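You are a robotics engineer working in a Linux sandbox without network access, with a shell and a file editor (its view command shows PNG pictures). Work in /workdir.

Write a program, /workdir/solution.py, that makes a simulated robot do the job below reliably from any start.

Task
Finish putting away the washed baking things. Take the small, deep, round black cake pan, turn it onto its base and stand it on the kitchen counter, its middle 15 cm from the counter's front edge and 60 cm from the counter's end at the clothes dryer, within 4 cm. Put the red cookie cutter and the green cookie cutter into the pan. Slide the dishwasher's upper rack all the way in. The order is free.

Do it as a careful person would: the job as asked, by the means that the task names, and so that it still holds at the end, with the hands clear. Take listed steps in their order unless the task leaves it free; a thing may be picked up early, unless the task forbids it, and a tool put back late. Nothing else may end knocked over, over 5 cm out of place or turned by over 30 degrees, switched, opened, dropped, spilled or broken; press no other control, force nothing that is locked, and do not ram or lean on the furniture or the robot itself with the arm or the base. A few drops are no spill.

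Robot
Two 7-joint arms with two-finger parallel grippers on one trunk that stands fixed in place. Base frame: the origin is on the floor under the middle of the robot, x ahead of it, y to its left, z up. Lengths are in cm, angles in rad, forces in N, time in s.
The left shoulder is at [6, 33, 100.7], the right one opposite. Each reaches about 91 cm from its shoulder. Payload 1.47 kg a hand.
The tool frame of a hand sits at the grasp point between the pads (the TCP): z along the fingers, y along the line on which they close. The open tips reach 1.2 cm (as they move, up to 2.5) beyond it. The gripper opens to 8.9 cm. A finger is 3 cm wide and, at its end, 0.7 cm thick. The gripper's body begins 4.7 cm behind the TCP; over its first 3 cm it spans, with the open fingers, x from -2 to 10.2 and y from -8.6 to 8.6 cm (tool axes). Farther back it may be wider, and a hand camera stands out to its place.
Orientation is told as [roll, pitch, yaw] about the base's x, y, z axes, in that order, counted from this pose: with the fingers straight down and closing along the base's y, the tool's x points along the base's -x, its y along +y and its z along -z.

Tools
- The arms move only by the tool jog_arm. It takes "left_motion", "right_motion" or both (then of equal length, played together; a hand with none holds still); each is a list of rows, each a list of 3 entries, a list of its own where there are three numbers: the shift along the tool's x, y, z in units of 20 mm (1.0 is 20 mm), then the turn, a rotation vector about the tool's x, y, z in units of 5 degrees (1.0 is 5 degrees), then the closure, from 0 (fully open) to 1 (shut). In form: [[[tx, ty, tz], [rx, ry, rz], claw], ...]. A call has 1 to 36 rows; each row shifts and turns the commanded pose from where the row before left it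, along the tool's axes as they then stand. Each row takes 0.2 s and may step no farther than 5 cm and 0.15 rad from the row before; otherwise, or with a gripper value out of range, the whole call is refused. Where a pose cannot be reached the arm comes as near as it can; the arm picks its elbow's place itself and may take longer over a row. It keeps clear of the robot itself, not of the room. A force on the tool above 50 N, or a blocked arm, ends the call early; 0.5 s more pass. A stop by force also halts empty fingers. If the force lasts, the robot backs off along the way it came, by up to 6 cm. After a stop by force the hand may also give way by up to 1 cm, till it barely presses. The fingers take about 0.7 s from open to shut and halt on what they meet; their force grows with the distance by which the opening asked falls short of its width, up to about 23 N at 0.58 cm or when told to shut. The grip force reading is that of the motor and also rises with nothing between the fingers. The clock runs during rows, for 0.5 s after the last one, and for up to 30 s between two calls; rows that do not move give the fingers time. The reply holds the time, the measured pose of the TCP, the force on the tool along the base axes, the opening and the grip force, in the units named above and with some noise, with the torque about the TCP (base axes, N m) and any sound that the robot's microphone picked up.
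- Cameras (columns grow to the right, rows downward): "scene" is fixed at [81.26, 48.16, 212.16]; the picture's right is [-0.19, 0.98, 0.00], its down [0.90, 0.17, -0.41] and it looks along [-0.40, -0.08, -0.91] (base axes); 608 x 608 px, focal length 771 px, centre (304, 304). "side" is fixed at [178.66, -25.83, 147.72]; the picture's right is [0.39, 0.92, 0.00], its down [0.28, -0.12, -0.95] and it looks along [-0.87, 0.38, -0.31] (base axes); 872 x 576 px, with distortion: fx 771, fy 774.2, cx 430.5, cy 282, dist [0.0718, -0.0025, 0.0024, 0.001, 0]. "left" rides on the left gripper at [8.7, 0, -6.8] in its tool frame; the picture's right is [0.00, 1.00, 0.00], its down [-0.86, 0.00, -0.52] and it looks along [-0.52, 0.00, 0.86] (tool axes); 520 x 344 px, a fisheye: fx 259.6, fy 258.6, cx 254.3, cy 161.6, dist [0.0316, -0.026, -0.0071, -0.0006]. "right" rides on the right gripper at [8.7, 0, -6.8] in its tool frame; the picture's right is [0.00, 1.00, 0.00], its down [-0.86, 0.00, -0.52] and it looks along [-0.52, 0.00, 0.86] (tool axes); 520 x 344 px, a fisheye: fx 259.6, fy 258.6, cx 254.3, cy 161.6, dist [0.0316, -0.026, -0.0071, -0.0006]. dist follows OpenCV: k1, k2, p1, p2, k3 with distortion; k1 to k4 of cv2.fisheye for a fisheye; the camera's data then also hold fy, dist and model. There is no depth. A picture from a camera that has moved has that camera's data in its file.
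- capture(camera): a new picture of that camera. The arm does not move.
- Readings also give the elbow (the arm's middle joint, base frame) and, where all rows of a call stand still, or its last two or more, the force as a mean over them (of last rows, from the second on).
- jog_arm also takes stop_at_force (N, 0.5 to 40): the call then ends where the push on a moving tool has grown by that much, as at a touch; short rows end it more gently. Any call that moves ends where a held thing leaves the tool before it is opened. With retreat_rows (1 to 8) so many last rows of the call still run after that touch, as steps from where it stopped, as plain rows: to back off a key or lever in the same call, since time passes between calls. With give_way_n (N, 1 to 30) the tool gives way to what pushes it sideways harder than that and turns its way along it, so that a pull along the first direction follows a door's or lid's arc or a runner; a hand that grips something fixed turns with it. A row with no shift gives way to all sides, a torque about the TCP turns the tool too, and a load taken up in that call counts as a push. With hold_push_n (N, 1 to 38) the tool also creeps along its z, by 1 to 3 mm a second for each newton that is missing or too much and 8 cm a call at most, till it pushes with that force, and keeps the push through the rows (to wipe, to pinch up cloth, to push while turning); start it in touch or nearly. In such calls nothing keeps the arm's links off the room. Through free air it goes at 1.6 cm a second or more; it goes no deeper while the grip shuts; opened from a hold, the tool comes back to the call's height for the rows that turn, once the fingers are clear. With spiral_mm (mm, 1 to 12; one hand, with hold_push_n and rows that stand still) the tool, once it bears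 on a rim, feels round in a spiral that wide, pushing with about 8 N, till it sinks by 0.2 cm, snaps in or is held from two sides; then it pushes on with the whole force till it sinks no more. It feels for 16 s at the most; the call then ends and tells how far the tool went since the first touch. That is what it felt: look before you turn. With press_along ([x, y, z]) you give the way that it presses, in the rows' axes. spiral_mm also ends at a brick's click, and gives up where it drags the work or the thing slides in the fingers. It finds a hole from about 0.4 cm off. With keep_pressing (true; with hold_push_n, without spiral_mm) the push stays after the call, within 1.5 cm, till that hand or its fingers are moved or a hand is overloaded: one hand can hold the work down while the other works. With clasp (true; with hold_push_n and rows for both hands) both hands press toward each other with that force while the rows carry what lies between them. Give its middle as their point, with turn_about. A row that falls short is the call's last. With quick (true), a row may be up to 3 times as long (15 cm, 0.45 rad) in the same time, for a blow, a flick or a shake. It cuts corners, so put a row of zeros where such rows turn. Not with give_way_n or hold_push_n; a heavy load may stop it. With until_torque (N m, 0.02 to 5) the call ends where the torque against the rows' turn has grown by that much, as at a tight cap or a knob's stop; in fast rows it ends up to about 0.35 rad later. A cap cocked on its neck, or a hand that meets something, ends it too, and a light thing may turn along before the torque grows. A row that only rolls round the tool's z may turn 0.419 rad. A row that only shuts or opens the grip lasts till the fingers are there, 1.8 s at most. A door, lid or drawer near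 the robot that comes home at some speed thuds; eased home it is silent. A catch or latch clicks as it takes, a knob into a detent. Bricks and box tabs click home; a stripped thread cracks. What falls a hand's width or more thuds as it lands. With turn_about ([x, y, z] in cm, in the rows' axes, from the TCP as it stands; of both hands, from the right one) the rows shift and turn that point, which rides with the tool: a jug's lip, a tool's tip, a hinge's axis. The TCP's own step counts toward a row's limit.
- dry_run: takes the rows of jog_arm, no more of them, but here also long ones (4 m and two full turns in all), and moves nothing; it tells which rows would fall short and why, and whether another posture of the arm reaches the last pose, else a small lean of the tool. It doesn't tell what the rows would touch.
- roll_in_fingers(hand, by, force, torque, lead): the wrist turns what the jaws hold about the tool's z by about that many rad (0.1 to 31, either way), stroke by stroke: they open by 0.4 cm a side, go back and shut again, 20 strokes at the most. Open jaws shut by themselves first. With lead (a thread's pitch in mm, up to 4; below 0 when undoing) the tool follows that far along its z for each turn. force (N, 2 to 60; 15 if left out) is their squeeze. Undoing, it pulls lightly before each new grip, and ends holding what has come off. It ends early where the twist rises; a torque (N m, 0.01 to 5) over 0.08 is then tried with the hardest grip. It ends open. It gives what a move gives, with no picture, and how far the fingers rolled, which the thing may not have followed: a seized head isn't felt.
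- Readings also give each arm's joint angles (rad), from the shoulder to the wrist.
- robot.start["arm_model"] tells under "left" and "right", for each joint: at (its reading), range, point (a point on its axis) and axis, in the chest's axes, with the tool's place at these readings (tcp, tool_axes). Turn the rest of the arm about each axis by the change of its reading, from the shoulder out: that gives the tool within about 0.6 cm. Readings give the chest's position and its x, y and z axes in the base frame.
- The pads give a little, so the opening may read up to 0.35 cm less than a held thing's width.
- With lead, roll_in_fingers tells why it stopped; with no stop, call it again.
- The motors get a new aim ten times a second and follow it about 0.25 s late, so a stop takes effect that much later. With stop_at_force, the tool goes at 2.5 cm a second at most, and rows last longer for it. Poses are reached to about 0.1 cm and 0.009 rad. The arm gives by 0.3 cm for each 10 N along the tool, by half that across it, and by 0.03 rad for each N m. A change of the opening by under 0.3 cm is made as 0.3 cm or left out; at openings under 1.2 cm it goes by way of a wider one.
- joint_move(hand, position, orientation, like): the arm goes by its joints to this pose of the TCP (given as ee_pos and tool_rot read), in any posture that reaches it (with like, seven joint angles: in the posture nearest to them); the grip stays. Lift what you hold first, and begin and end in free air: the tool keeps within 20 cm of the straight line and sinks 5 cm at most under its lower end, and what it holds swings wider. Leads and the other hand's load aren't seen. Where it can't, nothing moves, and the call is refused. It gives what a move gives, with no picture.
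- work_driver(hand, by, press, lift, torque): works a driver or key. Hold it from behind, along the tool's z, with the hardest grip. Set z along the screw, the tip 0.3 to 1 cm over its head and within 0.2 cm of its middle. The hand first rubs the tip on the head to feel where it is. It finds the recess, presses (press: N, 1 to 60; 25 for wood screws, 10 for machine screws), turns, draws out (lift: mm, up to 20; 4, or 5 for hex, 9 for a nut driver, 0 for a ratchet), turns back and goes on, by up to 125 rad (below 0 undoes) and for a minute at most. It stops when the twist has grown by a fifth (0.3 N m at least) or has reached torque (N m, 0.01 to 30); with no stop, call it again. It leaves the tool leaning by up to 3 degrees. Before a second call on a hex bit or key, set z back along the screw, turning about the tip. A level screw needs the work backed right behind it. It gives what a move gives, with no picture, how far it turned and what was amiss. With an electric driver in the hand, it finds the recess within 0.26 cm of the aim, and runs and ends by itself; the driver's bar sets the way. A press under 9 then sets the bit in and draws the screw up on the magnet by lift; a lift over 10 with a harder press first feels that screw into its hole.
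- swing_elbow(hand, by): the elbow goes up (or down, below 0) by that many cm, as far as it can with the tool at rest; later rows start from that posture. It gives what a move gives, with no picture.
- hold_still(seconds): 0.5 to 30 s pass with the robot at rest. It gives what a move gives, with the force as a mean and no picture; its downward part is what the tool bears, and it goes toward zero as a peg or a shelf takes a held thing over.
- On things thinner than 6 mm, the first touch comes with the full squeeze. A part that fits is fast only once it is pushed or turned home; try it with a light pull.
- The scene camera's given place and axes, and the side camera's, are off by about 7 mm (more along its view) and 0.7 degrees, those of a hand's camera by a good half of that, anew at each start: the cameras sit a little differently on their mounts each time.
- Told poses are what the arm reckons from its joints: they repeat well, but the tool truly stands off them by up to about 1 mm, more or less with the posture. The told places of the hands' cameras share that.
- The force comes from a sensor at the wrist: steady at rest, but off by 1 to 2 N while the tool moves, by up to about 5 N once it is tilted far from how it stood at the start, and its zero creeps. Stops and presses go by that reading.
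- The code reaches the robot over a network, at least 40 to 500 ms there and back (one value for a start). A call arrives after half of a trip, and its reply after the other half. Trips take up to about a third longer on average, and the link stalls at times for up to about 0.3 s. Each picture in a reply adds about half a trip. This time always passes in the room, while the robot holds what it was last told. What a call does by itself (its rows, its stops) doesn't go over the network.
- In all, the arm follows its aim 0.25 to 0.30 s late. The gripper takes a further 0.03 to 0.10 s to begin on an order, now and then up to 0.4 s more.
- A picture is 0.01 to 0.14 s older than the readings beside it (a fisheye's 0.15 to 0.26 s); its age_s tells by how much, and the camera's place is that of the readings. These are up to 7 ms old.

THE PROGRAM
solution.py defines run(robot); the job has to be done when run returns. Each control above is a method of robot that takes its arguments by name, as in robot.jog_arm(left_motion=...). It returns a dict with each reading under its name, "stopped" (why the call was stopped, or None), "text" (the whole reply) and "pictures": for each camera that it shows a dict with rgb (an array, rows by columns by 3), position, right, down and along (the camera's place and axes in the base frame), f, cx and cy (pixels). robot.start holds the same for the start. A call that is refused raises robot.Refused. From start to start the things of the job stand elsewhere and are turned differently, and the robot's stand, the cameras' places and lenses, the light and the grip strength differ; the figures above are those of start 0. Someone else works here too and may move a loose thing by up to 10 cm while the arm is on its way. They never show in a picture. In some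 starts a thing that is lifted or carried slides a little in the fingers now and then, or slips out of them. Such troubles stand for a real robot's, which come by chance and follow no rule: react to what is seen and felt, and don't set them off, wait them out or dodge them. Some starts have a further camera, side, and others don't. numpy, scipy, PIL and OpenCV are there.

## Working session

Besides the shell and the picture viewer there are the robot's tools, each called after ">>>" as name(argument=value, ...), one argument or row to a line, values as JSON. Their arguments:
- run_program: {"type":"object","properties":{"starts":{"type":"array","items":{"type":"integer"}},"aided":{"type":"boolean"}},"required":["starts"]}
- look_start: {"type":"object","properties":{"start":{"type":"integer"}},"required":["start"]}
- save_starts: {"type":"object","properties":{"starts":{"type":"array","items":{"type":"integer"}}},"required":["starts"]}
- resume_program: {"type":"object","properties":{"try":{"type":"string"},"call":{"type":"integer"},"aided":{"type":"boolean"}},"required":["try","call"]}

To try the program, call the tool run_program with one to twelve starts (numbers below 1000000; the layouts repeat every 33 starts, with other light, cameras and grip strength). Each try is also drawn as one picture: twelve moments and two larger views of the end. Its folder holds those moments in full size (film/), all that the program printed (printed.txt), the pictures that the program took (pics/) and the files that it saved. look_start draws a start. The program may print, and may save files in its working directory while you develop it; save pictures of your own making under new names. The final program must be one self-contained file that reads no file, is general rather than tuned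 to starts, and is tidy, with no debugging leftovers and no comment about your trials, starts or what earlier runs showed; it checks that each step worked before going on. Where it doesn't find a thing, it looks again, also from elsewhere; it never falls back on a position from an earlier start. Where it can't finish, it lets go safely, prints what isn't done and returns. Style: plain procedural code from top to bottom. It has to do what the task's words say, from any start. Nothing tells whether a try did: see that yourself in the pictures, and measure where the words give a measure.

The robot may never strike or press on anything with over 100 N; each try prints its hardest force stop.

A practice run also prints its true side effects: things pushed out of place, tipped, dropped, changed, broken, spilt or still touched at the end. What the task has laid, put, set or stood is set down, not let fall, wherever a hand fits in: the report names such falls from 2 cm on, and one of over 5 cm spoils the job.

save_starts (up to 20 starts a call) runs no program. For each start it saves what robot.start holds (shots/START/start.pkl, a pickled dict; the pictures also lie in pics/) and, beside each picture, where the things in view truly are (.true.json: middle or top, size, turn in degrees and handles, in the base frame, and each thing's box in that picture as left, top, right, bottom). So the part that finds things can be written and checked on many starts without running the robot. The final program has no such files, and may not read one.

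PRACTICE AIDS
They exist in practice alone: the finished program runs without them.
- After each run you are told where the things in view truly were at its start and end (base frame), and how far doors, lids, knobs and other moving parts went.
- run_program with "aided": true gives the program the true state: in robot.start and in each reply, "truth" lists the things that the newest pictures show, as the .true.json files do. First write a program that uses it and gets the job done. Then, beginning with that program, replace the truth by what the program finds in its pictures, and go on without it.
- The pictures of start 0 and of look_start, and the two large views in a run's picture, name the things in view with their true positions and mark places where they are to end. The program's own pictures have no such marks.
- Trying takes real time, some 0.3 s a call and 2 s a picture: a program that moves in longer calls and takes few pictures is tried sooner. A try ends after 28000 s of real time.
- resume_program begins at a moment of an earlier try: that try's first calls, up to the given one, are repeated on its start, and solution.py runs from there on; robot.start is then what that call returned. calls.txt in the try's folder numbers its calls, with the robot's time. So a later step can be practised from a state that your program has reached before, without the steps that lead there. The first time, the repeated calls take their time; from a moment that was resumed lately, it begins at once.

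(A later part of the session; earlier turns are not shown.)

```bash
cd /workdir && ls && wc -l src/*.py && cat runs/012_start5/log.txt | head -200
```

```text
base.py
build.py
cam.py
dev.py
ex1.py
ex2.py
inject.py
kin0.py
mock.py
mont.py
moved.py
ov.py
ov2.py
ov3.py
pics
runs
shots
shots.py
solution.py
src
src_old
start0
summ.py
t_edge.py
t_end.py
t_fing.py
t_in.py
t_pan.py
t_pan2.py
t_pc.py
t_plan.py
t_plan2.py
t_plan3.py
t_rad.py
t_star.py
t_star2.py
truth.py
v
   68 src/10_head.py
   82 src/20_geom.py
  136 src/30_kin.py
  131 src/40_move.py
  210 src/50_see.py
  518 src/60_task.py
   46 src/90_debug.py
 1191 total
room origin [34.29 34.29  0.  ] heading -45.00 robot [  0.  -48.5   0. ] mounts {'left': [0.48, 0.01, -0.02], 'right': [-0.1, 0.03, 0.01]}
plan a view of the counter's end left 0.41 1 [-28.    6.4 127.9] [-0.   -0.29 -0.96] [-0.   -0.96  0.29] None cpu=3
swing left [ 1.03 -0.52 -0.64  1.32 -0.36  2.26 -2.53] [-0.02  0.    0.    0.    0.01 -0.01 -0.01] t=4.1 p=[ -5.36   2.57 129.58] F=[-0.2  0.2  0.1] M=[-0.04 -0.01 -0.01] w=8.87 g=0.1 stop= 
swing left [ 1.02 -0.71 -0.9   1.07 -0.59  2.64 -2.58] [ 0.   -0.01 -0.   -0.   -0.    0.    0.01] t=5.3 p=[-28.13   6.48 127.9 ] F=[-0.3  0.3 -0.1] M=[-0.03 -0.03  0.01] w=8.87 g=0.0 stop= 
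jog left 2 {} t=6.6 p=[-28.01   6.44 127.9 ] F=[-0.1 -0.1 -0.3] M=[-0.01 -0.01  0.  ] w=8.4 g=0.1 stop= 
shot 1 left [('cake ', [63.4, -12.5, 73.3], 85, -135.0), ('cooki', [41.0, 12.5, 91.6], 0, -140.0), ('cooki', [30.0, 16.6, 91.6], 0, 163.0)]
end -46.75 [0.01 0.02 0.03 0.03 0.05 0.13 0.25 0.27 0.23 0.15 0.05 0.03 0.06 0.04] 
room origin [46.63 21.96  0.  ] heading -45.00 robot [-17.45 -48.5    0.  ] mounts {'left': [0.48, 0.01, -0.02], 'right': [-0.1, 0.03, 0.01]}
swing left [ 0.95 -0.73 -0.86  1.15 -0.59  2.57 -1.87] [-0.01  0.01 -0.    0.01  0.01 -0.01 -0.  ] t=9.1 p=[-45.42   6.86 127.11] F=[ 0.1  0.3 -0.3] M=[-0.05  0.04  0.  ] w=8.4 g=0.1 stop= 
swing left [ 0.88 -0.75 -0.83  1.23 -0.59  2.5  -1.17] [-0.03  0.02 -0.01  0.01  0.01 -0.02 -0.02] t=10.7 p=[-45.35   7.31 126.39] F=[ 0.2 -0.2  0.2] M=[0.01 0.04 0.  ] w=8.4 g=0.1 stop= 
swing left [ 0.81 -0.77 -0.8   1.31 -0.59  2.43 -0.47] [-0.05  0.03 -0.01  0.01  0.02 -0.02 -0.04] t=12.3 p=[-45.2    7.57 125.67] F=[-0.1 -0.   0.1] M=[-0.01 -0.01  0.  ] w=8.4 g=0.1 stop= 
swing left [ 0.74 -0.79 -0.76  1.39 -0.59  2.36  0.23] [-0.05  0.04 -0.01  0.01  0.03 -0.03 -0.05] t=13.9 p=[-45.     7.76 125.02] F=[-0.1  0.2  0. ] M=[-0.06 -0.01  0.01] w=8.4 g=0.0 stop= 
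swing left [ 0.67 -0.81 -0.73  1.47 -0.59  2.29  0.93] [-0.07  0.04 -0.01  0.01  0.04 -0.03 -0.05] t=15.5 p=[-44.84   7.86 124.25] F=[ 0.1 -0.1  0.1] M=[-0.    0.01  0.  ] w=8.4 g=0.1 stop= 
swing left [ 0.6  -0.83 -0.69  1.56 -0.58  2.22  1.63] [-0.09  0.04 -0.    0.01  0.04 -0.04 -0.06] t=17.1 p=[-44.6    8.01 123.48] F=[-0.1 -0.6  0.1] M=[ 0.07 -0.01  0.02] w=8.4 g=0.0 stop= 
swing left [ 0.53 -0.85 -0.66  1.64 -0.58  2.15  2.33] [-0.1   0.05  0.    0.01  0.05 -0.05 -0.07] t=18.7 p=[-44.32   8.05 122.63] F=[ 0.  -0.1 -0.3] M=[ 0.02 -0.01  0.01] w=8.4 g=0.0 stop= 
plan a view of the counter right 2.08 1 [ 22.  -13.2 118.7] [ 0.    0.56 -0.83] [0.   0.83 0.56] None cpu=4
swing right [ 1.21 -0.34 -0.51  1.63 -0.14  1.67 -1.88] [-0.05  0.01  0.03  0.    0.02 -0.   -0.01] t=20.2 p=[ 19.4  -29.41 122.21] F=[-0.2  0.4  0.3] M=[-0.05 -0.02  0.01] w=8.87 g=0.0 stop= 
swing right [ 1.21 -0.29 -0.55  1.68 -0.08  1.42 -1.33] [-0.05  0.01  0.04  0.    0.02 -0.   -0.01] t=21.6 p=[ 19.6  -23.15 120.74] F=[0.1 0.4 0.4] M=[-0.07  0.03  0.02] w=8.87 g=0.1 stop= 
swing right [ 1.21 -0.23 -0.59  1.74 -0.03  1.16 -0.78] [-0.06  0.01  0.05 -0.    0.02  0.01 -0.02] t=23.0 p=[ 20.48 -17.71 119.55] F=[-0.1  0.4  0.2] M=[-0.04 -0.   -0.01] w=8.87 g=0.0 stop= 
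swing right [ 1.21 -0.18 -0.62  1.8   0.03  0.9  -0.23] [-0.07  0.01  0.06  0.    0.02 -0.   -0.01] t=24.5 p=[ 22.01 -13.17 118.69] F=[0.3 0.4 0.3] M=[-0.06  0.04  0.03] w=8.87 g=0.1 stop= 
jog right 2 {} t=25.7 p=[ 21.99 -13.17 118.7 ] F=[0.1 0.5 0.3] M=[-0.08  0.02  0.02] w=8.4 g=0.1 stop= 
shot 2 right [('cake ', [46.0, -12.5, 73.3], 85, -135.0), ('cooki', [23.6, 12.5, 91.6], 0, -140.0), ('cooki', [12.5, 16.6, 91.6], 0, 163.0)]
end -64.25 [-0.01  0.    0.01  0.02  0.03  0.12  0.23  0.26  0.24  0.19  0.1   0.06
  0.08  0.05] 
room origin [47.02 22.42  0.  ] heading -45.40 robot [-17.06 -49.22   0.  ] mounts {'left': [0.48, 0.01, -0.02], 'right': [-0.1, 0.03, 0.01]}
cutter red 0.85 [23.  11.6] 
cutter green 0.88 [12.2 15.6] 
swing right [ 0.8  -0.26 -0.54  1.77 -0.03  1.16  0.29] [-0.04  0.01  0.03 -0.    0.02  0.   -0.01] t=28.3 p=[ 37.41 -25.82 119.49] F=[-0.4  0.1  0.4] M=[-0.03 -0.03 -0.02] w=8.4 g=0.0 stop= 
swing right [ 0.45 -0.35 -0.51  1.75 -0.1   1.42  0.82] [ 0.02 -0.   -0.01 -0.   -0.01  0.    0.  ] t=30.0 p=[ 46.07 -42.53 120.39] F=[-0.1  0.1  0. ] M=[-0.03 -0.01  0.  ] w=8.4 g=0.0 stop= 
swing right [ 0.1  -0.44 -0.49  1.72 -0.17  1.67  1.35] [ 0.02 -0.01 -0.01  0.   -0.01 -0.    0.01] t=31.5 p=[ 46.7  -60.44 121.5 ] F=[-0.2  0.1  0.1] M=[-0.01 -0.04  0.  ] w=8.4 g=0.0 stop= 
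swing right [-0.24 -0.53 -0.46  1.69 -0.25  1.93  1.88] [ 0.02 -0.01 -0.01  0.   -0.01  0.    0.01] t=33.6 p=[ 39.7  -75.62 122.68] F=[-0.1  0.1 -0.2] M=[-0.02 -0.01  0.01] w=8.4 g=0.1 stop= 
shot 3 scene [('cake ', [46.1, -12.8, 73.3], 85, -135.0), ('cooki', [23.5, 12.0, 91.6], 0, -140.0), ('cooki', [12.5, 16.0, 91.6], 0, 163.0)]
cutter red 0.83 [24.4 11.4] 
cutter green 0.85 [13.2 15.4] 
flip [np.float32(1.09), np.float32(0.78)] 
pan in rack [ 46.87 -13.7   73.22] [-1.    0.    0.06] 1.09 
plan a view of the rack right 6.79 1 [ 24.3 -13.7  95.3] [ 0.78 -0.   -0.63] [ 0.63 -0.    0.78] None cpu=5
swing right [ 0.4  -0.09 -0.33  1.75 -0.57  1.57  1.97] [-0.04  0.01  0.04 -0.01  0.    0.   -0.  ] t=36.8 p=[ 49.39 -44.55 113.06] F=[-0.1  0.1 -0.1] M=[-0.03 -0.04  0.03] w=8.4 g=0.0 stop= 
swing right [ 1.01  0.36 -0.19  1.81 -0.89  1.22  2.05] [-0.01  0.01  0.01 -0.    0.    0.01  0.  ] t=38.3 p=[ 24.32 -13.67  95.16] F=[-0.8  0.3 -0.4] M=[-0.05 -0.11 -0.06] w=8.4 g=0.0 stop= 
jog right 2 {} t=40.1 p=[ 24.23 -13.73  95.25] F=[-0.   0.1  0. ] M=[-0.04 -0.02 -0.02] w=8.4 g=0.1 stop= 
shot 4 right [('cake ', [46.1, -12.8, 73.3], 85, -135.0), ('cooki', [23.5, 12.0, 91.6], 0, -140.0), ('cooki', [12.5, 16.0, 91.6], 0, 163.0)]
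flip [np.float32(0.99), np.float32(0.6)] 
pan in rack [ 45.83 -12.44  72.99] [-1.   -0.03  0.07] 0.99 
swing right [ 0.38 -0.09 -0.32  1.75 -0.57  1.57  1.97] [-0. -0. -0.  0.  0. -0.  0.] t=51.4 p=[ 49.47 -44.9  112.98] F=[-0.1  0.2 -0.1] M=[-0.04 -0.02  0.  ] w=8.4 g=0.1 stop= 
swing right [-0.24 -0.53 -0.46  1.69 -0.25  1.93  1.88] [-0.05  0.01  0.02  0.    0.02 -0.01 -0.02] t=53.0 p=[ 39.62 -75.83 122.67] F=[-0.1 -0.3 -0.5] M=[ 0.02 -0.02  0.  ] w=8.4 g=0.1 stop= 
plan the green cutter left 1.98 1 [  9.9  15.6 102.5] [ 0.26  0.   -0.97] [-0.97  0.   -0.26] (0, -15) cpu=15
swing left [ 0.42 -0.27 -0.54  1.64 -0.1   1.6   2.25] [-0.05  0.01  0.04 -0.    0.02  0.   -0.02] t=54.4 p=[-14.26  13.96 119.76] F=[ 0.1 -0.1  0.1] M=[0.01 0.01 0.  ] w=8.4 g=0.1 stop= 
swing left [ 0.41  0.27 -0.42  1.62  0.33  1.1   2.24] [-0.    0.    0.   -0.   -0.    0.01  0.  ] t=55.8 p=[  9.89  15.49 102.4 ] F=[-0.5 -0.1 -0.2] M=[ 0.01 -0.09  0.01] w=8.4 g=0.1 stop= 
jog left 2 {} t=56.9 p=[  9.93  15.58 102.44] F=[-0.4  0.1 -0.3] M=[-0.01 -0.06  0.01] w=8.4 g=0.1 stop= 
shot 5 left [('cake ', [46.1, -12.8, 73.3], 85, -135.0), ('cooki', [23.5, 12.0, 91.6], 0, -140.0), ('cooki', [12.5, 16.0, 91.6], 0, 163.0)]
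cutter red 0.73 [23. 12.] 
cutter green 0.87 [12.2 15.8] 
jog left 3 {} t=58.3 p=[12.23 15.86 95.86] F=[ 0.1 -0.1  0.4] M=[0.02 0.02 0.01] w=8.4 g=0.0 stop= 
jog left 7 {'stop_at_force': 4} t=60.4 p=[12.27 15.76 93.25] F=[ 0.1 -0.1 -0.3] M=[0.02 0.01 0.01] w=8.4 g=0.1 stop= 
jog left 2 {} t=61.6 p=[12.27 15.77 93.25] F=[ 0.1  0.  -0.2] M=[0.01 0.01 0.01] w=7.0 g=0.1 stop= 
jog left 2 {} t=62.8 p=[12.3  15.74 93.79] F=[ 0.1 -0.3  0. ] M=[0.04 0.03 0.01] w=7.0 g=0.1 stop= 
jog left 2 {} t=63.8 p=[12.44 16.04 94.95] F=[0.6 0.3 1.7] M=[-0.01  0.08 -0.01] w=0.0 g=8.9 stop=stopped in row 1 (left hand): the force on the tool passed its limit at 50 N (the readings are from after the  stops so far: 1, the hardest at 50 N
Trouble: the fingers did not close on the cutter
jog left 2 {} t=64.8 p=[12.43 16.04 94.92] F=[ 0.  -1.1  4.9] M=[-0.01 -0.    0.  ] w=0.0 g=22.1 stop= stops so far: 1, the hardest at 50 N
jog left 6 {} t=66.0 p=[11.42 15.84 97.42] F=[-0.1 -0.6  0.1] M=[ 0.06 -0.02  0.02] w=0.0 g=22.7 stop=stopped in row 3 (left hand): the held thing left the tool; the commanded pose is now the measured one stops so far: 1, the hardest at 50 N
plan the green cutter left 1.55 1 [  9.9  15.8 102.5] [ 0.26  0.   -0.97] [-0.97  0.   -0.26] (0, -15) cpu=24
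swing left [ 0.41  0.27 -0.42  1.62  0.33  1.11  2.24] [-0.01 -0.    0.02 -0.    0.    0.    0.  ] t=75.9 p=[  9.95  15.78 102.49] F=[ 0.  -0.1  0. ] M=[ 0.02 -0.01  0.  ] w=0.0 g=22.7 stop= stops so far: 1, the hardest at 50 N
jog left 2 {} t=77.5 p=[  9.93  15.83 102.47] F=[-0.1 -0.1  0.3] M=[ 0.01 -0.01  0.  ] w=8.4 g=0.1 stop= stops so far: 1, the hardest at 50 N
shot 6 left [('cake ', [46.1, -12.8, 73.3], 85, -135.0), ('cooki', [23.5, 12.0, 91.6], 0, -140.0), ('cooki', [13.2, 18.5, 91.6], 0, 151.0)]
cutter red 0.72 [22.8 12. ] 
cutter green 0.86 [13.  18.4] 
jog left 3 {} t=79.2 p=[12.99 18.41 95.78] F=[ 0.2 -0.2  0.1] M=[0.02 0.01 0.01] w=8.4 g=0.1 stop= stops so far: 1, the hardest at 50 N
jog left 7 {'stop_at_force': 4} t=81.2 p=[13.1  18.4  93.29] F=[-0.1 -0.4  0. ] M=[ 0.06 -0.03  0.02] w=8.4 g=0.1 stop= stops so far: 1, the hardest at 50 N
jog left 2 {} t=82.4 p=[13.1 18.4 93.3] F=[-0.2 -0.5 -0.1] M=[ 0.07 -0.04  0.03] w=7.0 g=0.0 stop= stops so far: 1, the hardest at 50 N
jog left 1 {} t=83.2 p=[13.05 18.37 93.79] F=[-0.4 -0.3  0. ] M=[ 0.05 -0.08  0.02] w=7.0 g=0.2 stop= stops so far: 1, the hardest at 50 N
jog left 2 {} t=84.9 p=[13.17 18.46 94.08] F=[0.1 0.2 4. ] M=[-0.04  0.03  0.01] w=4.83 g=25.4 stop= stops so far: 1, the hardest at 50 N
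grip green [0] 4.83 
drop 0.51 [16.  20.4] [ 0.26  0.   -0.97] [0. 1. 0.] 
jog left 2 {} t=86.2 p=[13.06 18.39 96.99] F=[-0.1  0.1 -0.1] M=[-0.04 -0.02 -0.01] w=4.83 g=25.4 stop= stops so far: 1, the hardest at 50 N
jog left 2 {} t=87.2 p=[16.07 20.41 96.95] F=[0.  0.  0.1] M=[ 0.02 -0.02  0.01] w=4.83 g=24.8 stop= stops so far: 1, the hardest at 50 N
shot 7 left [('cake ', [46.1, -12.8, 73.3], 85, -135.0), ('cooki', [23.5, 12.0, 91.6], 0, -140.0), ('cooki', [16.2, 20.4, 94.5], 0, 136.0)]
jog left 10 {'stop_at_force': 3} t=90.0 p=[16.02 20.42 94.06] F=[-0.3 -0.1  0.6] M=[ 0.01 -0.03  0.01] w=4.83 g=25.2 stop=stopped in row 10 (left hand): the force on the tool changed by as much as was asked; the commanded pose now l stops so far: 1, the hardest at 50 N
set down [-0.01  0.02 -0.  ] 
jog left 1 {} t=90.8 p=[16.02 20.41 94.17] F=[ 0.1 -0.1 -0.2] M=[0.04 0.01 0.01] w=4.83 g=24.9 stop= stops so far: 1, the hardest at 50 N
jog left 2 {} t=92.0 p=[16.02 20.41 94.21] F=[ 0.1 -0.1 -0.1] M=[0.03 0.   0.01] w=5.85 g=0.1 stop= stops so far: 1, the hardest at 50 N
jog left 4 {} t=93.5 p=[15.97 20.48 99.96] F=[ 0.1  0.  -0.2] M=[0.01 0.01 0.01] w=5.81 g=0.1 stop= stops so far: 1, the hardest at 50 N
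plan a view of the counter left 0.41 1 [ 16.   14.  113.9] [ 0.    0.29 -0.96] [0.   0.96 0.29] None cpu=25
swing left [ 0.4   0.57 -0.37  1.05  0.18  1.38  1.6 ] [-0.01  0.    0.01 -0.   -0.01  0.    0.  ] t=95.7 p=[ 16.93  16.93 106.57] F=[-0.2 -0.2  0.5] M=[ 0.01 -0.04  0.  ] w=5.85 g=0.0 stop= stops so far: 1, the hardest at 50 N
swing left [ 0.49  0.56 -0.37  0.86 -0.05  1.58  0.96] [-0.03 -0.01  0.07  0.   -0.05 -0.    0.02] t=97.2 p=[ 15.95  14.03 113.95] F=[0.1 0.  0.1] M=[-0.    0.01  0.  ] w=5.85 g=0.1 stop= stops so far: 1, the hardest at 50 N
jog left 2 {} t=98.6 p=[ 15.96  14.04 113.94] F=[-0.   0.3  0.3] M=[-0.05 -0.02  0.01] w=8.43 g=0.1 stop= stops so far: 1, the hardest at 50 N
shot 8 left [('cake ', [46.1, -12.8, 73.3], 85, -135.0), ('cooki', [23.5, 12.0, 91.6], 0, -140.0), ('cooki', [16.1, 20.5, 91.6], 0, 135.0)]
cutter red 0.78 [23.2 12.4] 
cutter green 0.64 [16.  20.8] 
swing left [ 0.48  0.09 -0.42  1.12 -0.26  1.77  1.43] [ 0.02 -0.01 -0.02  0.01 -0.   -0.    0.  ] t=104.8 p=[ -4.5   14.46 127.13] F=[-0.2 -0.1  0.5] M=[-0.01 -0.04 -0.02] w=8.43 g=0.1 stop= stops so far: 1, the hardest at 50 N
swing left [ 0.5  -0.38 -0.54  1.38 -0.42  1.96  1.88] [-0.07  0.01  0.03  0.    0.03 -0.01 -0.02] t=106.3 p=[-26.54  11.73 129.88] F=[ 0.6 -0.1  0.4] M=[0.03 0.09 0.03] w=8.43 g=0.1 stop= stops so far: 1, the hardest at 50 N
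swing left [ 0.53 -0.85 -0.66  1.64 -0.58  2.15  2.33] [-0.09  0.05  0.    0.01  0.04 -0.04 -0.07] t=107.8 p=[-44.37   7.14 122.63] F=[0.1 0.3 0.2] M=[-0.04 -0.01  0.  ] w=8.43 g=0.0 stop= stops so far: 1, the hardest at 50 N
plan the pan right 3.38 1 [ 36.9 -15.5  82.9] [ 0.83  0.49 -0.25] [-0.54  0.83 -0.15] (array([-0.01048331,  0.25806512,  0.96607065]), -30, -1, -30) cpu=29
swing right [ 0.08 -0.27 -0.28  1.76 -0.82  1.69  1.63] [-0.02 -0.    0.02  0.    0.   -0.   -0.  ] t=110.4 p=[ 52.46 -63.71 122.23] F=[ 0.1  0.2 -0.2] M=[-0.06 -0.01 -0.02] w=8.4 g=0.0 stop= stops so far: 1, the hardest at 50 N
swing right [ 0.46 -0.02 -0.11  1.83 -1.4   1.45  1.41] [-0.18 -0.    0.18  0.    0.   -0.    0.  ] t=111.9 p=[ 52.42 -33.61 123.4 ] F=[-0.   0.4  0.1] M=[-0.01 -0.04 -0.06] w=8.4 g=0.1 stop= stops so far: 1, the hardest at 50 N
swing right [ 0.79  0.41 -0.17  2.03 -2.02  1.14  1.12] [-0.02 -0.    0.02 -0.   -0.    0.01 -0.01] t=114.2 p=[37.03 -9.37 98.24] F=[ 0.1 -0.1  0.1] M=[-0.02 -0.01  0.  ] w=8.4 g=0.2 stop= stops so far: 1, the hardest at 50 N
swing right [ 0.82  0.52 -0.27  2.2  -2.14  0.94  1.11] [-0.02 -0.    0.02  0.   -0.01  0.02  0.  ] t=115.3 p=[ 36.92 -15.56  82.88] F=[-0.3 -0.3 -0.2] M=[ 0.01 -0.04  0.01] w=8.4 g=0.1 stop= stops so far: 1, the hardest at 50 N
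jog right 2 {} t=116.7 p=[ 36.93 -15.55  82.92] F=[-0.2  0.2  0.2] M=[-0.04 -0.   -0.04] w=3.37 g=0.2 stop= stops so far: 1, the hardest at 50 N
shot 9 right [('cake ', [46.1, -12.8, 73.3], 85, -135.0), ('cooki', [23.5, 12.0, 91.6], 0, -140.0), ('cooki', [16.1, 20.5, 91.6], 0, 135.0)]
pan close [ 46.38 -12.84  73.13] [-0.988  0.026  0.155] 1.21 
jog right 2 {} t=118.1 p=[ 41.53 -13.6   82.43] F=[-0.5  0.4  0.4] M=[-0.07  0.01 -0.06] w=3.37 g=0.0 stop= stops so far: 1, the hardest at 50 N
jog right 13 {'stop_at_force': 4} t=121.3 p=[ 45.78 -11.33  80.86] F=[0.  0.  0.1] M=[-0.02 -0.01  0.  ] w=3.37 g=0.0 stop= stops so far: 1, the hardest at 50 N
jog right 2 {} t=122.7 p=[ 45.78 -11.33  80.81] F=[ 0.   0.  -0.1] M=[ 0.03 -0.01  0.  ] w=0.75 g=27.7 stop= stops so far: 1, the hardest at 50 N
jog right 9 {} t=125.9 p=[ 45.68 -11.34  91.12] F=[ 0.  -0.1 -1.8] M=[0.01 0.01 0.01] w=0.75 g=28.4 stop= stops so far: 1, the hardest at 50 N
jog right 2 {} t=127.2 p=[ 45.68 -11.33  91.07] F=[ 0.   0.  -1.9] M=[ 0.02 -0.01  0.  ] w=3.23 g=0.1 stop= stops so far: 1, the hardest at 50 N
jog right 2 {} t=130.8 p=[ 45.69 -11.33  91.13] F=[-0.4 -0.   0.1] M=[ 0.   -0.01 -0.04] w=0.75 g=27.8 stop= stops so far: 1, the hardest at 50 N
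Trouble: injected ('pan', 0, 0.95)
jog right 2 {} t=131.8 p=[ 45.69 -11.33  91.13] F=[-0.2 -0.1  0.1] M=[ 0.01  0.01 -0.01] w=0.75 g=27.3 stop= stops so far: 1, the hardest at 50 N
jog right 26 {'stop_at_force': 5} t=137.7 p=[ 45.75 -11.38  80.87] F=[-0.2  0.1  0.3] M=[-0.01  0.01 -0.03] w=0.75 g=28.0 stop= stops so far: 1, the hardest at 50 N
jog right 2 {} t=138.9 p=[ 45.75 -11.42  80.88] F=[-0.2  0.1  0.2] M=[-0.03 -0.01 -0.04] w=2.58 g=0.0 stop= stops so far: 1, the hardest at 50 N
jog right 7 {} t=140.9 p=[ 36.92 -15.5   82.97] F=[-0.1  0.4  0. ] M=[-0.02 -0.02 -0.07] w=2.58 g=0.1 stop= stops so far: 1, the hardest at 50 N
swing right [ 0.44  0.16 -0.31  2.03 -1.51  1.27  1.35] [ 0.08  0.   -0.09  0.    0.01 -0.02 -0.  ] t=142.5 p=[ 59.58 -38.33 107.19] F=[-0.3 -0.   0.1] M=[-0.01 -0.03  0.01] w=2.58 g=0.1 stop= stops so far: 1, the hardest at 50 N
swing right [ 0.1  -0.19 -0.39  1.86 -0.88  1.6   1.62] [-0.02 -0.    0.01  0.    0.   -0.01 -0.  ] t=144.0 p=[ 55.48 -66.39 116.3 ] F=[-0.4  0.4 -0.2] M=[-0.07 -0.07  0.01] w=2.58 g=0.1 stop= stops so far: 1, the hardest at 50 N
swing right [-0.24 -0.53 -0.46  1.69 -0.25  1.93  1.88] [-0.04  0.01  0.02  0.    0.02 -0.01 -0.02] t=146.4 p=[ 39.75 -75.62 122.65] F=[-0.4 -0.  -0.2] M=[-0.01 -0.06  0.01] w=2.58 g=0.1 stop= stops so far: 1, the hardest at 50 N
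shot 10 scene [('cake ', [46.3, -12.9, 73.3], 79, -136.0), ('cooki', [23.5, 12.0, 91.6], 0, -140.0), ('cooki', [16.1, 20.5, 91.6], 0, 135.0)]
cutter red 0.82 [24.4 11.4] 
cutter green 0.87 [17.  19.8] 
flip [np.float32(1.17), np.float32(0.74)] 
pan in rack [ 47.04 -13.96  73.24] [-0.98 -0.01  0.17] 1.17 
plan a view of the rack right 6.8 1 [ 24.4 -14.   95.3] [ 0.78 -0.   -0.63] [ 0.63 -0.    0.78] None cpu=31
swing right [ 0.36 -0.08 -0.32  1.76 -0.56  1.57  1.96] [-0.05  0.01  0.05 -0.01  0.    0.   -0.  ] t=149.5 p=[ 49.69 -44.99 112.61] F=[-0.4 -0.   0.2] M=[ 0.01 -0.06  0.03] w=2.58 g=0.0 stop= stops so far: 1, the hardest at 50 N
swing right [ 1.01  0.35 -0.19  1.82 -0.9   1.21  2.06] [-0.02 -0.01  0.02  0.01 -0.01  0.    0.01] t=151.9 p=[ 24.53 -14.04  95.4 ] F=[-0.1  0.4 -0.4] M=[-0.06 -0.09 -0.05] w=2.58 g=0.1 stop= stops so far: 1, the hardest at 50 N
jog right 2 {} t=154.1 p=[ 24.42 -14.01  95.28] F=[-0.1  0.2 -0.1] M=[-0.04 -0.04 -0.02] w=8.36 g=0.1 stop= stops so far: 1, the hardest at 50 N
shot 11 right [('cake ', [46.3, -12.9, 73.3], 79, -136.0), ('cooki', [23.5, 12.0, 91.6], 0, -140.0), ('cooki', [16.1, 20.5, 91.6], 0, 135.0)]
flip [np.float32(1.03), np.float32(0.63)] 
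pan in rack [ 45.93 -12.55  73.22] [-0.98 -0.02  0.19] 1.03 
plan the pan right 2.23 1 [ 38.2 -17.8  83.1] [ 0.82  0.52 -0.24] [-0.5   0.85  0.14] (array([0., 0., 1.]), -30, -1, -30) cpu=37
swing right [ 0.85  0.41 -0.18  2.06 -1.59  1.11  1.76] [-0.02 -0.    0.02 -0.   -0.    0.   -0.  ] t=161.8 p=[ 35.45 -14.86  91.72] F=[-0.2 -0.1 -0.1] M=[-0.01 -0.06  0.  ] w=8.36 g=0.0 stop= stops so far: 1, the hardest at 50 N
swing right [ 0.7   0.46 -0.19  2.29 -2.27  1.    1.46] [ 0.03  0.01 -0.03 -0.    0.01 -0.    0.01] t=163.4 p=[ 38.18 -17.89  83.06] F=[-0.1  0.4  0. ] M=[-0.02 -0.02 -0.06] w=8.36 g=0.1 stop= stops so far: 1, the hardest at 50 N
jog right 2 {} t=164.9 p=[ 38.2  -17.86  83.15] F=[-0.3  0.4 -0.1] M=[-0.02 -0.04 -0.08] w=3.37 g=0.1 stop= stops so far: 1, the hardest at 50 N
shot 12 right [('cake ', [46.3, -12.9, 73.3], 79, -136.0), ('cooki', [23.5, 12.0, 91.6], 0, -140.0), ('cooki', [16.1, 20.5, 91.6], 0, 135.0)]
pan close [ 46.61 -12.83  73.13] [-0.956  0.015  0.292] 1.21 
jog right 2 {} t=166.3 p=[ 42.94 -15.86  82.41] F=[-0.7 -0.1  0. ] M=[-0.02 -0.04 -0.04] w=3.37 g=0.0 stop= stops so far: 1, the hardest at 50 N
jog right 13 {'stop_at_force': 4} t=169.5 p=[ 47.03 -13.43  81.01] F=[-0.6 -0.   0.4] M=[-0.03  0.01 -0.02] w=3.37 g=0.1 stop= stops so far: 1, the hardest at 50 N
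jog right 2 {} t=170.9 p=[ 46.84 -13.22  80.96] F=[-1.8  3.  -0.2] M=[ 0.21 -0.37 -0.11] w=0.51 g=27.2 stop= stops so far: 1, the hardest at 50 N
jog right 10 {} t=173.6 p=[ 47.28 -13.61  92.55] F=[-0.1  0.1 -2.4] M=[ 0.01 -0.08 -0.03] w=0.51 g=26.6 stop= stops so far: 1, the hardest at 50 N
shot 13 right [('cake ', [46.5, -13.3, 85.2], 74, -135.0), ('cooki', [23.5, 12.0, 91.6], 0, -140.0), ('cooki', [16.1, 20.5, 91.6], 0, 135.0)]
jog right 13 {} t=177.2 p=[ 32.18 -13.49  99.96] F=[ 0.2  0.4 -1.9] M=[-0.04 -0.1   0.02] w=0.51 g=27.6 stop= stops so far: 1, the hardest at 50 N
shot 14 scene [('cake ', [25.0, -13.1, 98.5], 3, -136.0), ('cooki', [23.5, 12.0, 91.6], 0, -140.0), ('cooki', [16.1, 20.5, 91.6], 0, 135.0)]
cutter red 0.82 [24.4 11.4] 
cutter green 0.87 [17.  19.8] 
jog right 18 {} t=181.8 p=[ 6.23 10.52 97.91] F=[-0.3  0.4 -1.9] M=[-0.15 -0.15 -0.04] w=0.51 g=27.4 stop= stops so far: 1, the hardest at 50 N
shot 15 right [('cake ', [0.2, 14.5, 96.5], 3, -166.0), ('cooki', [23.5, 12.0, 91.6], 0, -140.0), ('cooki', [16.1, 20.5, 91.6], 0, 135.0)]
jog right 19 {'stop_at_force': 4} t=185.5 p=[ 6.21 10.61 94.58] F=[ 0.7  0.  -0.4] M=[-0.08  0.02 -0.01] w=0.51 g=26.8 stop=stopped in row 15 (right hand): the force on the tool changed by as much as was asked; the commanded pose now  stops so far: 1, the hardest at 50 N
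set down [ 0.02  0.02 -0.39] 
jog right 2 {} t=186.8 p=[ 6.19 10.63 94.58] F=[-0.1  0.3  0.2] M=[-0.05 -0.01 -0.02] w=2.41 g=0.1 stop= stops so far: 1, the hardest at 50 N
jog right 8 {} t=189.0 p=[  5.41   8.75 103.98] F=[-0.1  0.3  0.1] M=[-0.05 -0.01 -0.02] w=2.41 g=0.0 stop= stops so far: 1, the hardest at 50 N
swing right [ 0.33  0.13 -0.22  1.29 -0.28  1.48  1.34] [ 0.01 -0.01 -0.01  0.01  0.   -0.   -0.  ] t=191.2 p=[ 49.53 -29.17 121.49] F=[-0.1  0.3  0.1] M=[-0.05 -0.02 -0.02] w=2.41 g=0.2 stop= stops so far: 1, the hardest at 50 N
swing right [-0.24 -0.53 -0.46  1.69 -0.25  1.93  1.88] [-0.04  0.01  0.02  0.    0.02 -0.   -0.02] t=192.8 p=[ 39.64 -75.74 122.67] F=[ 0.2  0.1 -0.1] M=[-0.01  0.03 -0.01] w=2.41 g=0.1 stop= stops so far: 1, the hardest at 50 N
plan a view of the counter left 0.46 1 [  3.2   9.5 113.9] [-0.15  0.25 -0.96] [-0.48  0.83  0.29] None cpu=38
swing left [ 0.43 -0.35 -0.42  1.55 -0.41  1.84  1.9 ] [-0.03  0.    0.02  0.    0.   -0.   -0.01] t=194.1 p=[-21.    11.54 124.97] F=[0.1 0.4 0.5] M=[-0.07 -0.    0.01] w=8.43 g=0.0 stop= stops so far: 1, the hardest at 50 N
swing left [ 0.43  0.1  -0.18  1.46 -0.28  1.58  1.55] [ 0.1   0.01 -0.11 -0.01  0.01  0.01 -0.01] t=195.5 p=[  3.25   9.44 113.96] F=[0.2 0.5 0.8] M=[-0.08 -0.02  0.02] w=8.43 g=0.1 stop= stops so far: 1, the hardest at 50 N
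jog left 2 {} t=196.5 p=[  3.15   9.51 113.94] F=[0.1 0.1 0.7] M=[-0.04 -0.    0.  ] w=8.43 g=0.0 stop= stops so far: 1, the hardest at 50 N
shot 16 left [('cake ', [0.2, 14.7, 93.1], 0, -166.0), ('cooki', [23.5, 12.0, 91.6], 0, -140.0), ('cooki', [16.1, 20.5, 91.6], 0, 135.0)]
pan on counter [-0.22 14.72 93.1 ] 1.54 
cutter red 0.88 [23.  12.2] 
cutter green 0.85 [15.8 20.6] 
plan the green cutter left 1.88 1 [ 14.7  18.6 102.5] [ 0.13  0.22 -0.97] [0.48 0.84 0.26] (240, 15) cpu=46
swing left [ 0.44  0.26 -0.27  1.43 -0.13  1.33  0.96] [-0.01 -0.    0.01  0.   -0.    0.    0.  ] t=205.8 p=[  9.76  13.53 108.27] F=[0.5 0.5 0.6] M=[-0.1   0.06  0.01] w=8.43 g=0.1 stop= stops so far: 1, the hardest at 50 N
swing left [ 0.35  0.43 -0.25  1.4   0.01  1.08  0.38] [-0.02  0.    0.02 -0.01 -0.01  0.01  0.01] t=207.5 p=[ 14.67  18.59 102.43] F=[0.3 0.4 0.1] M=[-0.06  0.03  0.  ] w=8.43 g=0.1 stop= stops so far: 1, the hardest at 50 N
jog left 2 {} t=208.5 p=[ 14.66  18.57 102.45] F=[0.2 0.4 0.2] M=[-0.05  0.02 -0.01] w=8.43 g=0.0 stop= stops so far: 1, the hardest at 50 N
shot 17 left [('cake ', [0.2, 14.7, 93.1], 0, -166.0), ('cooki', [23.5, 12.0, 91.6], 0, -140.0), ('cooki', [16.1, 20.5, 91.6], 0, 135.0)]
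cutter red 0.82 [23.4 12.4] 
cutter green 0.68 [16.2 20.8] 
jog left 3 {} t=210.1 p=[16.16 20.84 95.71] F=[-0.3  0.4 -0.1] M=[-0.04 -0.06 -0.04] w=8.43 g=0.0 stop= stops so far: 1, the hardest at 50 N
jog left 6 {'stop_at_force': 4} t=211.9 p=[16.33 21.04 93.35] F=[0.3 0.3 0.3] M=[-0.04  0.05  0.  ] w=8.43 g=0.1 stop= stops so far: 1, the hardest at 50 N
jog left 2 {} t=213.2 p=[16.33 21.04 93.35] F=[0.2 0.2 0.2] M=[-0.02  0.04  0.01] w=7.04 g=0.0 stop= stops so far: 1, the hardest at 50 N
jog left 1 {} t=214.0 p=[16.23 20.78 93.79] F=[-0.1  0.6  0. ] M=[-0.08 -0.01 -0.02] w=7.04 g=0.0 stop= stops so far: 1, the hardest at 50 N
jog left 2 {} t=215.8 p=[16.28 20.84 93.89] F=[-0.1  0.4  2.8] M=[-0.08 -0.04  0.  ] w=5.44 g=27.7 stop= stops so far: 1, the hardest at 50 N
jog left 2 {} t=217.2 p=[16.24 20.8  93.8 ] F=[-0.1  0.2  0.5] M=[-0.04 -0.    0.  ] w=8.36 g=0.1 stop= stops so far: 1, the hardest at 50 N
jog left 9 {} t=219.7 p=[16.16 20.76 95.76] F=[0.1 0.4 0.3] M=[-0.06  0.03 -0.02] w=8.36 g=0.0 stop= stops so far: 1, the hardest at 50 N
jog left 7 {'stop_at_force': 4} t=221.7 p=[16.36 20.87 93.33] F=[0.1 0.6 0.2] M=[-0.08  0.01 -0.02] w=8.36 g=0.0 stop= stops so far: 1, the hardest at 50 N
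jog left 2 {} t=222.9 p=[16.38 20.88 93.38] F=[-0.   0.3  0.2] M=[-0.05  0.01 -0.01] w=7.0 g=0.0 stop= stops so far: 1, the hardest at 50 N
jog left 1 {} t=223.9 p=[16.25 20.81 93.77] F=[-0.   0.3  0.4] M=[-0.04 -0.   -0.03] w=6.97 g=0.2 stop= stops so far: 1, the hardest at 50 N
jog left 2 {} t=225.3 p=[16.28 20.79 93.79] F=[-0.2  0.4  2.5] M=[-0.09 -0.08 -0.05] w=5.44 g=27.9 stop= stops so far: 1, the hardest at 50 N
jog left 2 {} t=226.8 p=[16.26 20.78 93.73] F=[-0.3  0.3  0. ] M=[-0.03 -0.04 -0.02] w=8.4 g=0.0 stop= stops so far: 1, the hardest at 50 N
jog left 6 {} t=228.7 p=[16.25 20.81 95.83] F=[-0.1  0.1  0.1] M=[-0.02 -0.02 -0.01] w=8.4 g=0.1 stop= stops so far: 1, the hardest at 50 N
jog left 7 {'stop_at_force': 4} t=230.7 p=[16.35 20.78 93.24] F=[-0.   0.3  0.2] M=[-0.04 -0.01 -0.01] w=8.4 g=0.0 stop= stops so far: 1, the hardest at 50 N
jog left 2 {} t=231.9 p=[16.35 20.8  93.25] F=[-0.1  0.2  0. ] M=[-0.04 -0.01 -0.01] w=7.0 g=0.1 stop= stops so far: 1, the hardest at 50 N
jog left 2 {} t=233.0 p=[16.25 20.83 93.75] F=[0.  0.  0.1] M=[ 0.01 -0.01  0.  ] w=7.0 g=0.0 stop= stops so far: 1, the hardest at 50 N
jog left 2 {} t=234.7 p=[16.25 20.83 93.76] F=[-0.1 -0.1  0.3] M=[ 0.03 -0.01  0.  ] w=5.0 g=27.9 stop= stops so far: 1, the hardest at 50 N
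grip green [240, np.float64(195.0), np.float64(172.5)] 5.0 
drop 1.06 [-3.7 14.7] [ 0.05 -0.01 -1.  ] [-0.13 -0.99  0.  ] 
jog left 3 {} t=236.8 p=[16.21 20.79 98.74] F=[-0.1  0.5 -0.5] M=[-0.06 -0.02 -0.02] w=5.0 g=27.8 stop= stops so far: 1, the hardest at 50 N
jog left 11 {} t=240.2 p=[-3.11 14.67 99.4 ] F=[ 0.3  0.6 -0.1] M=[-0.07  0.04  0.  ] w=4.83 g=27.5 stop= stops so far: 1, the hardest at 50 N
shot 18 left [('cake ', [0.2, 14.7, 93.1], 0, -166.0), ('cooki', [23.5, 12.0, 91.6], 0, -140.0), ('cooki', [-4.6, 14.8, 97.5], 12, 128.0)]
jog left 15 {'stop_at_force': 3} t=242.3 p=[-3.06 14.71 97.37] F=[0.2 0.2 0.8] M=[-0.03 -0.    0.  ] w=4.83 g=27.7 stop=stopped in row 7 (left hand): the force on the tool changed by as much as was asked; the commanded pose now li stops so far: 1, the hardest at 50 N
set down [0.06 0.07 2.88] 
Trouble: the green cutter did not come down where it should
jog left 2 {} t=243.4 p=[-3.06 14.71 97.37] F=[0.1 0.  0.8] M=[-0.03 -0.    0.01] w=4.83 g=27.5 stop= stops so far: 1, the hardest at 50 N
jog left 16 {} t=248.0 p=[16.1  20.9  98.79] F=[-0.1  0.4 -0.1] M=[-0.06 -0.02 -0.02] w=4.83 g=27.4 stop= stops so far: 1, the hardest at 50 N
jog left 13 {'stop_at_force': 5} t=251.3 p=[16.3  20.85 93.82] F=[-1.   0.3  3.2] M=[-0.25 -0.07 -0.07] w=4.83 g=27.8 stop= stops so far: 1, the hardest at 50 N
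jog left 2 {} t=253.3 p=[16.3  20.87 93.61] F=[0.1 0.6 0.3] M=[-0.09  0.01 -0.02] w=6.6 g=0.2 stop= stops so far: 1, the hardest at 50 N
jog left 16 {} t=257.2 p=[ 14.69  18.48 102.44] F=[ 0.1  0.8 -0.1] M=[-0.11  0.02 -0.01] w=6.6 g=0.0 stop= stops so far: 1, the hardest at 50 N
plan a view of the counter left 0.23 1 [ -3.4   9.2 113.9] [ 0.15  0.25 -0.96] [0.48 0.83 0.29] None cpu=47
swing left [ 0.28  0.06 -0.16  1.67 -0.1   1.15  0.41] [ 0.01  0.   -0.01 -0.    0.    0.   -0.  ] t=259.7 p=[  6.01  14.32 110.1 ] F=[-0.   0.7  0.2] M=[-0.11  0.01 -0.01] w=6.6 g=0.0 stop= stops so far: 1, the hardest at 50 N
swing left [ 0.27 -0.3  -0.15  1.94 -0.16  1.23  0.41] [ 0.  0. -0. -0. -0.  0.  0.] t=261.7 p=[ -3.34   9.18 114.01] F=[0.2 0.8 0.2] M=[-0.12  0.02 -0.02] w=6.6 g=0.1 stop= stops so far: 1, the hardest at 50 N
jog left 2 {} t=263.7 p=[ -3.41   9.21 113.98] F=[0.2 0.6 0.2] M=[-0.11  0.02 -0.01] w=8.4 g=0.0 stop= stops so far: 1, the hardest at 50 N
shot 19 left [('cake ', [0.2, 14.7, 93.1], 0, -166.0), ('cooki', [23.5, 12.0, 91.6], 0, -140.0), ('cooki', [15.2, 20.9, 91.6], 0, 128.0)]
pan on counter [7.000e-02 1.489e+01 9.310e+01] 1.54 
cutter red 0.88 [23.4 12.4] 
```

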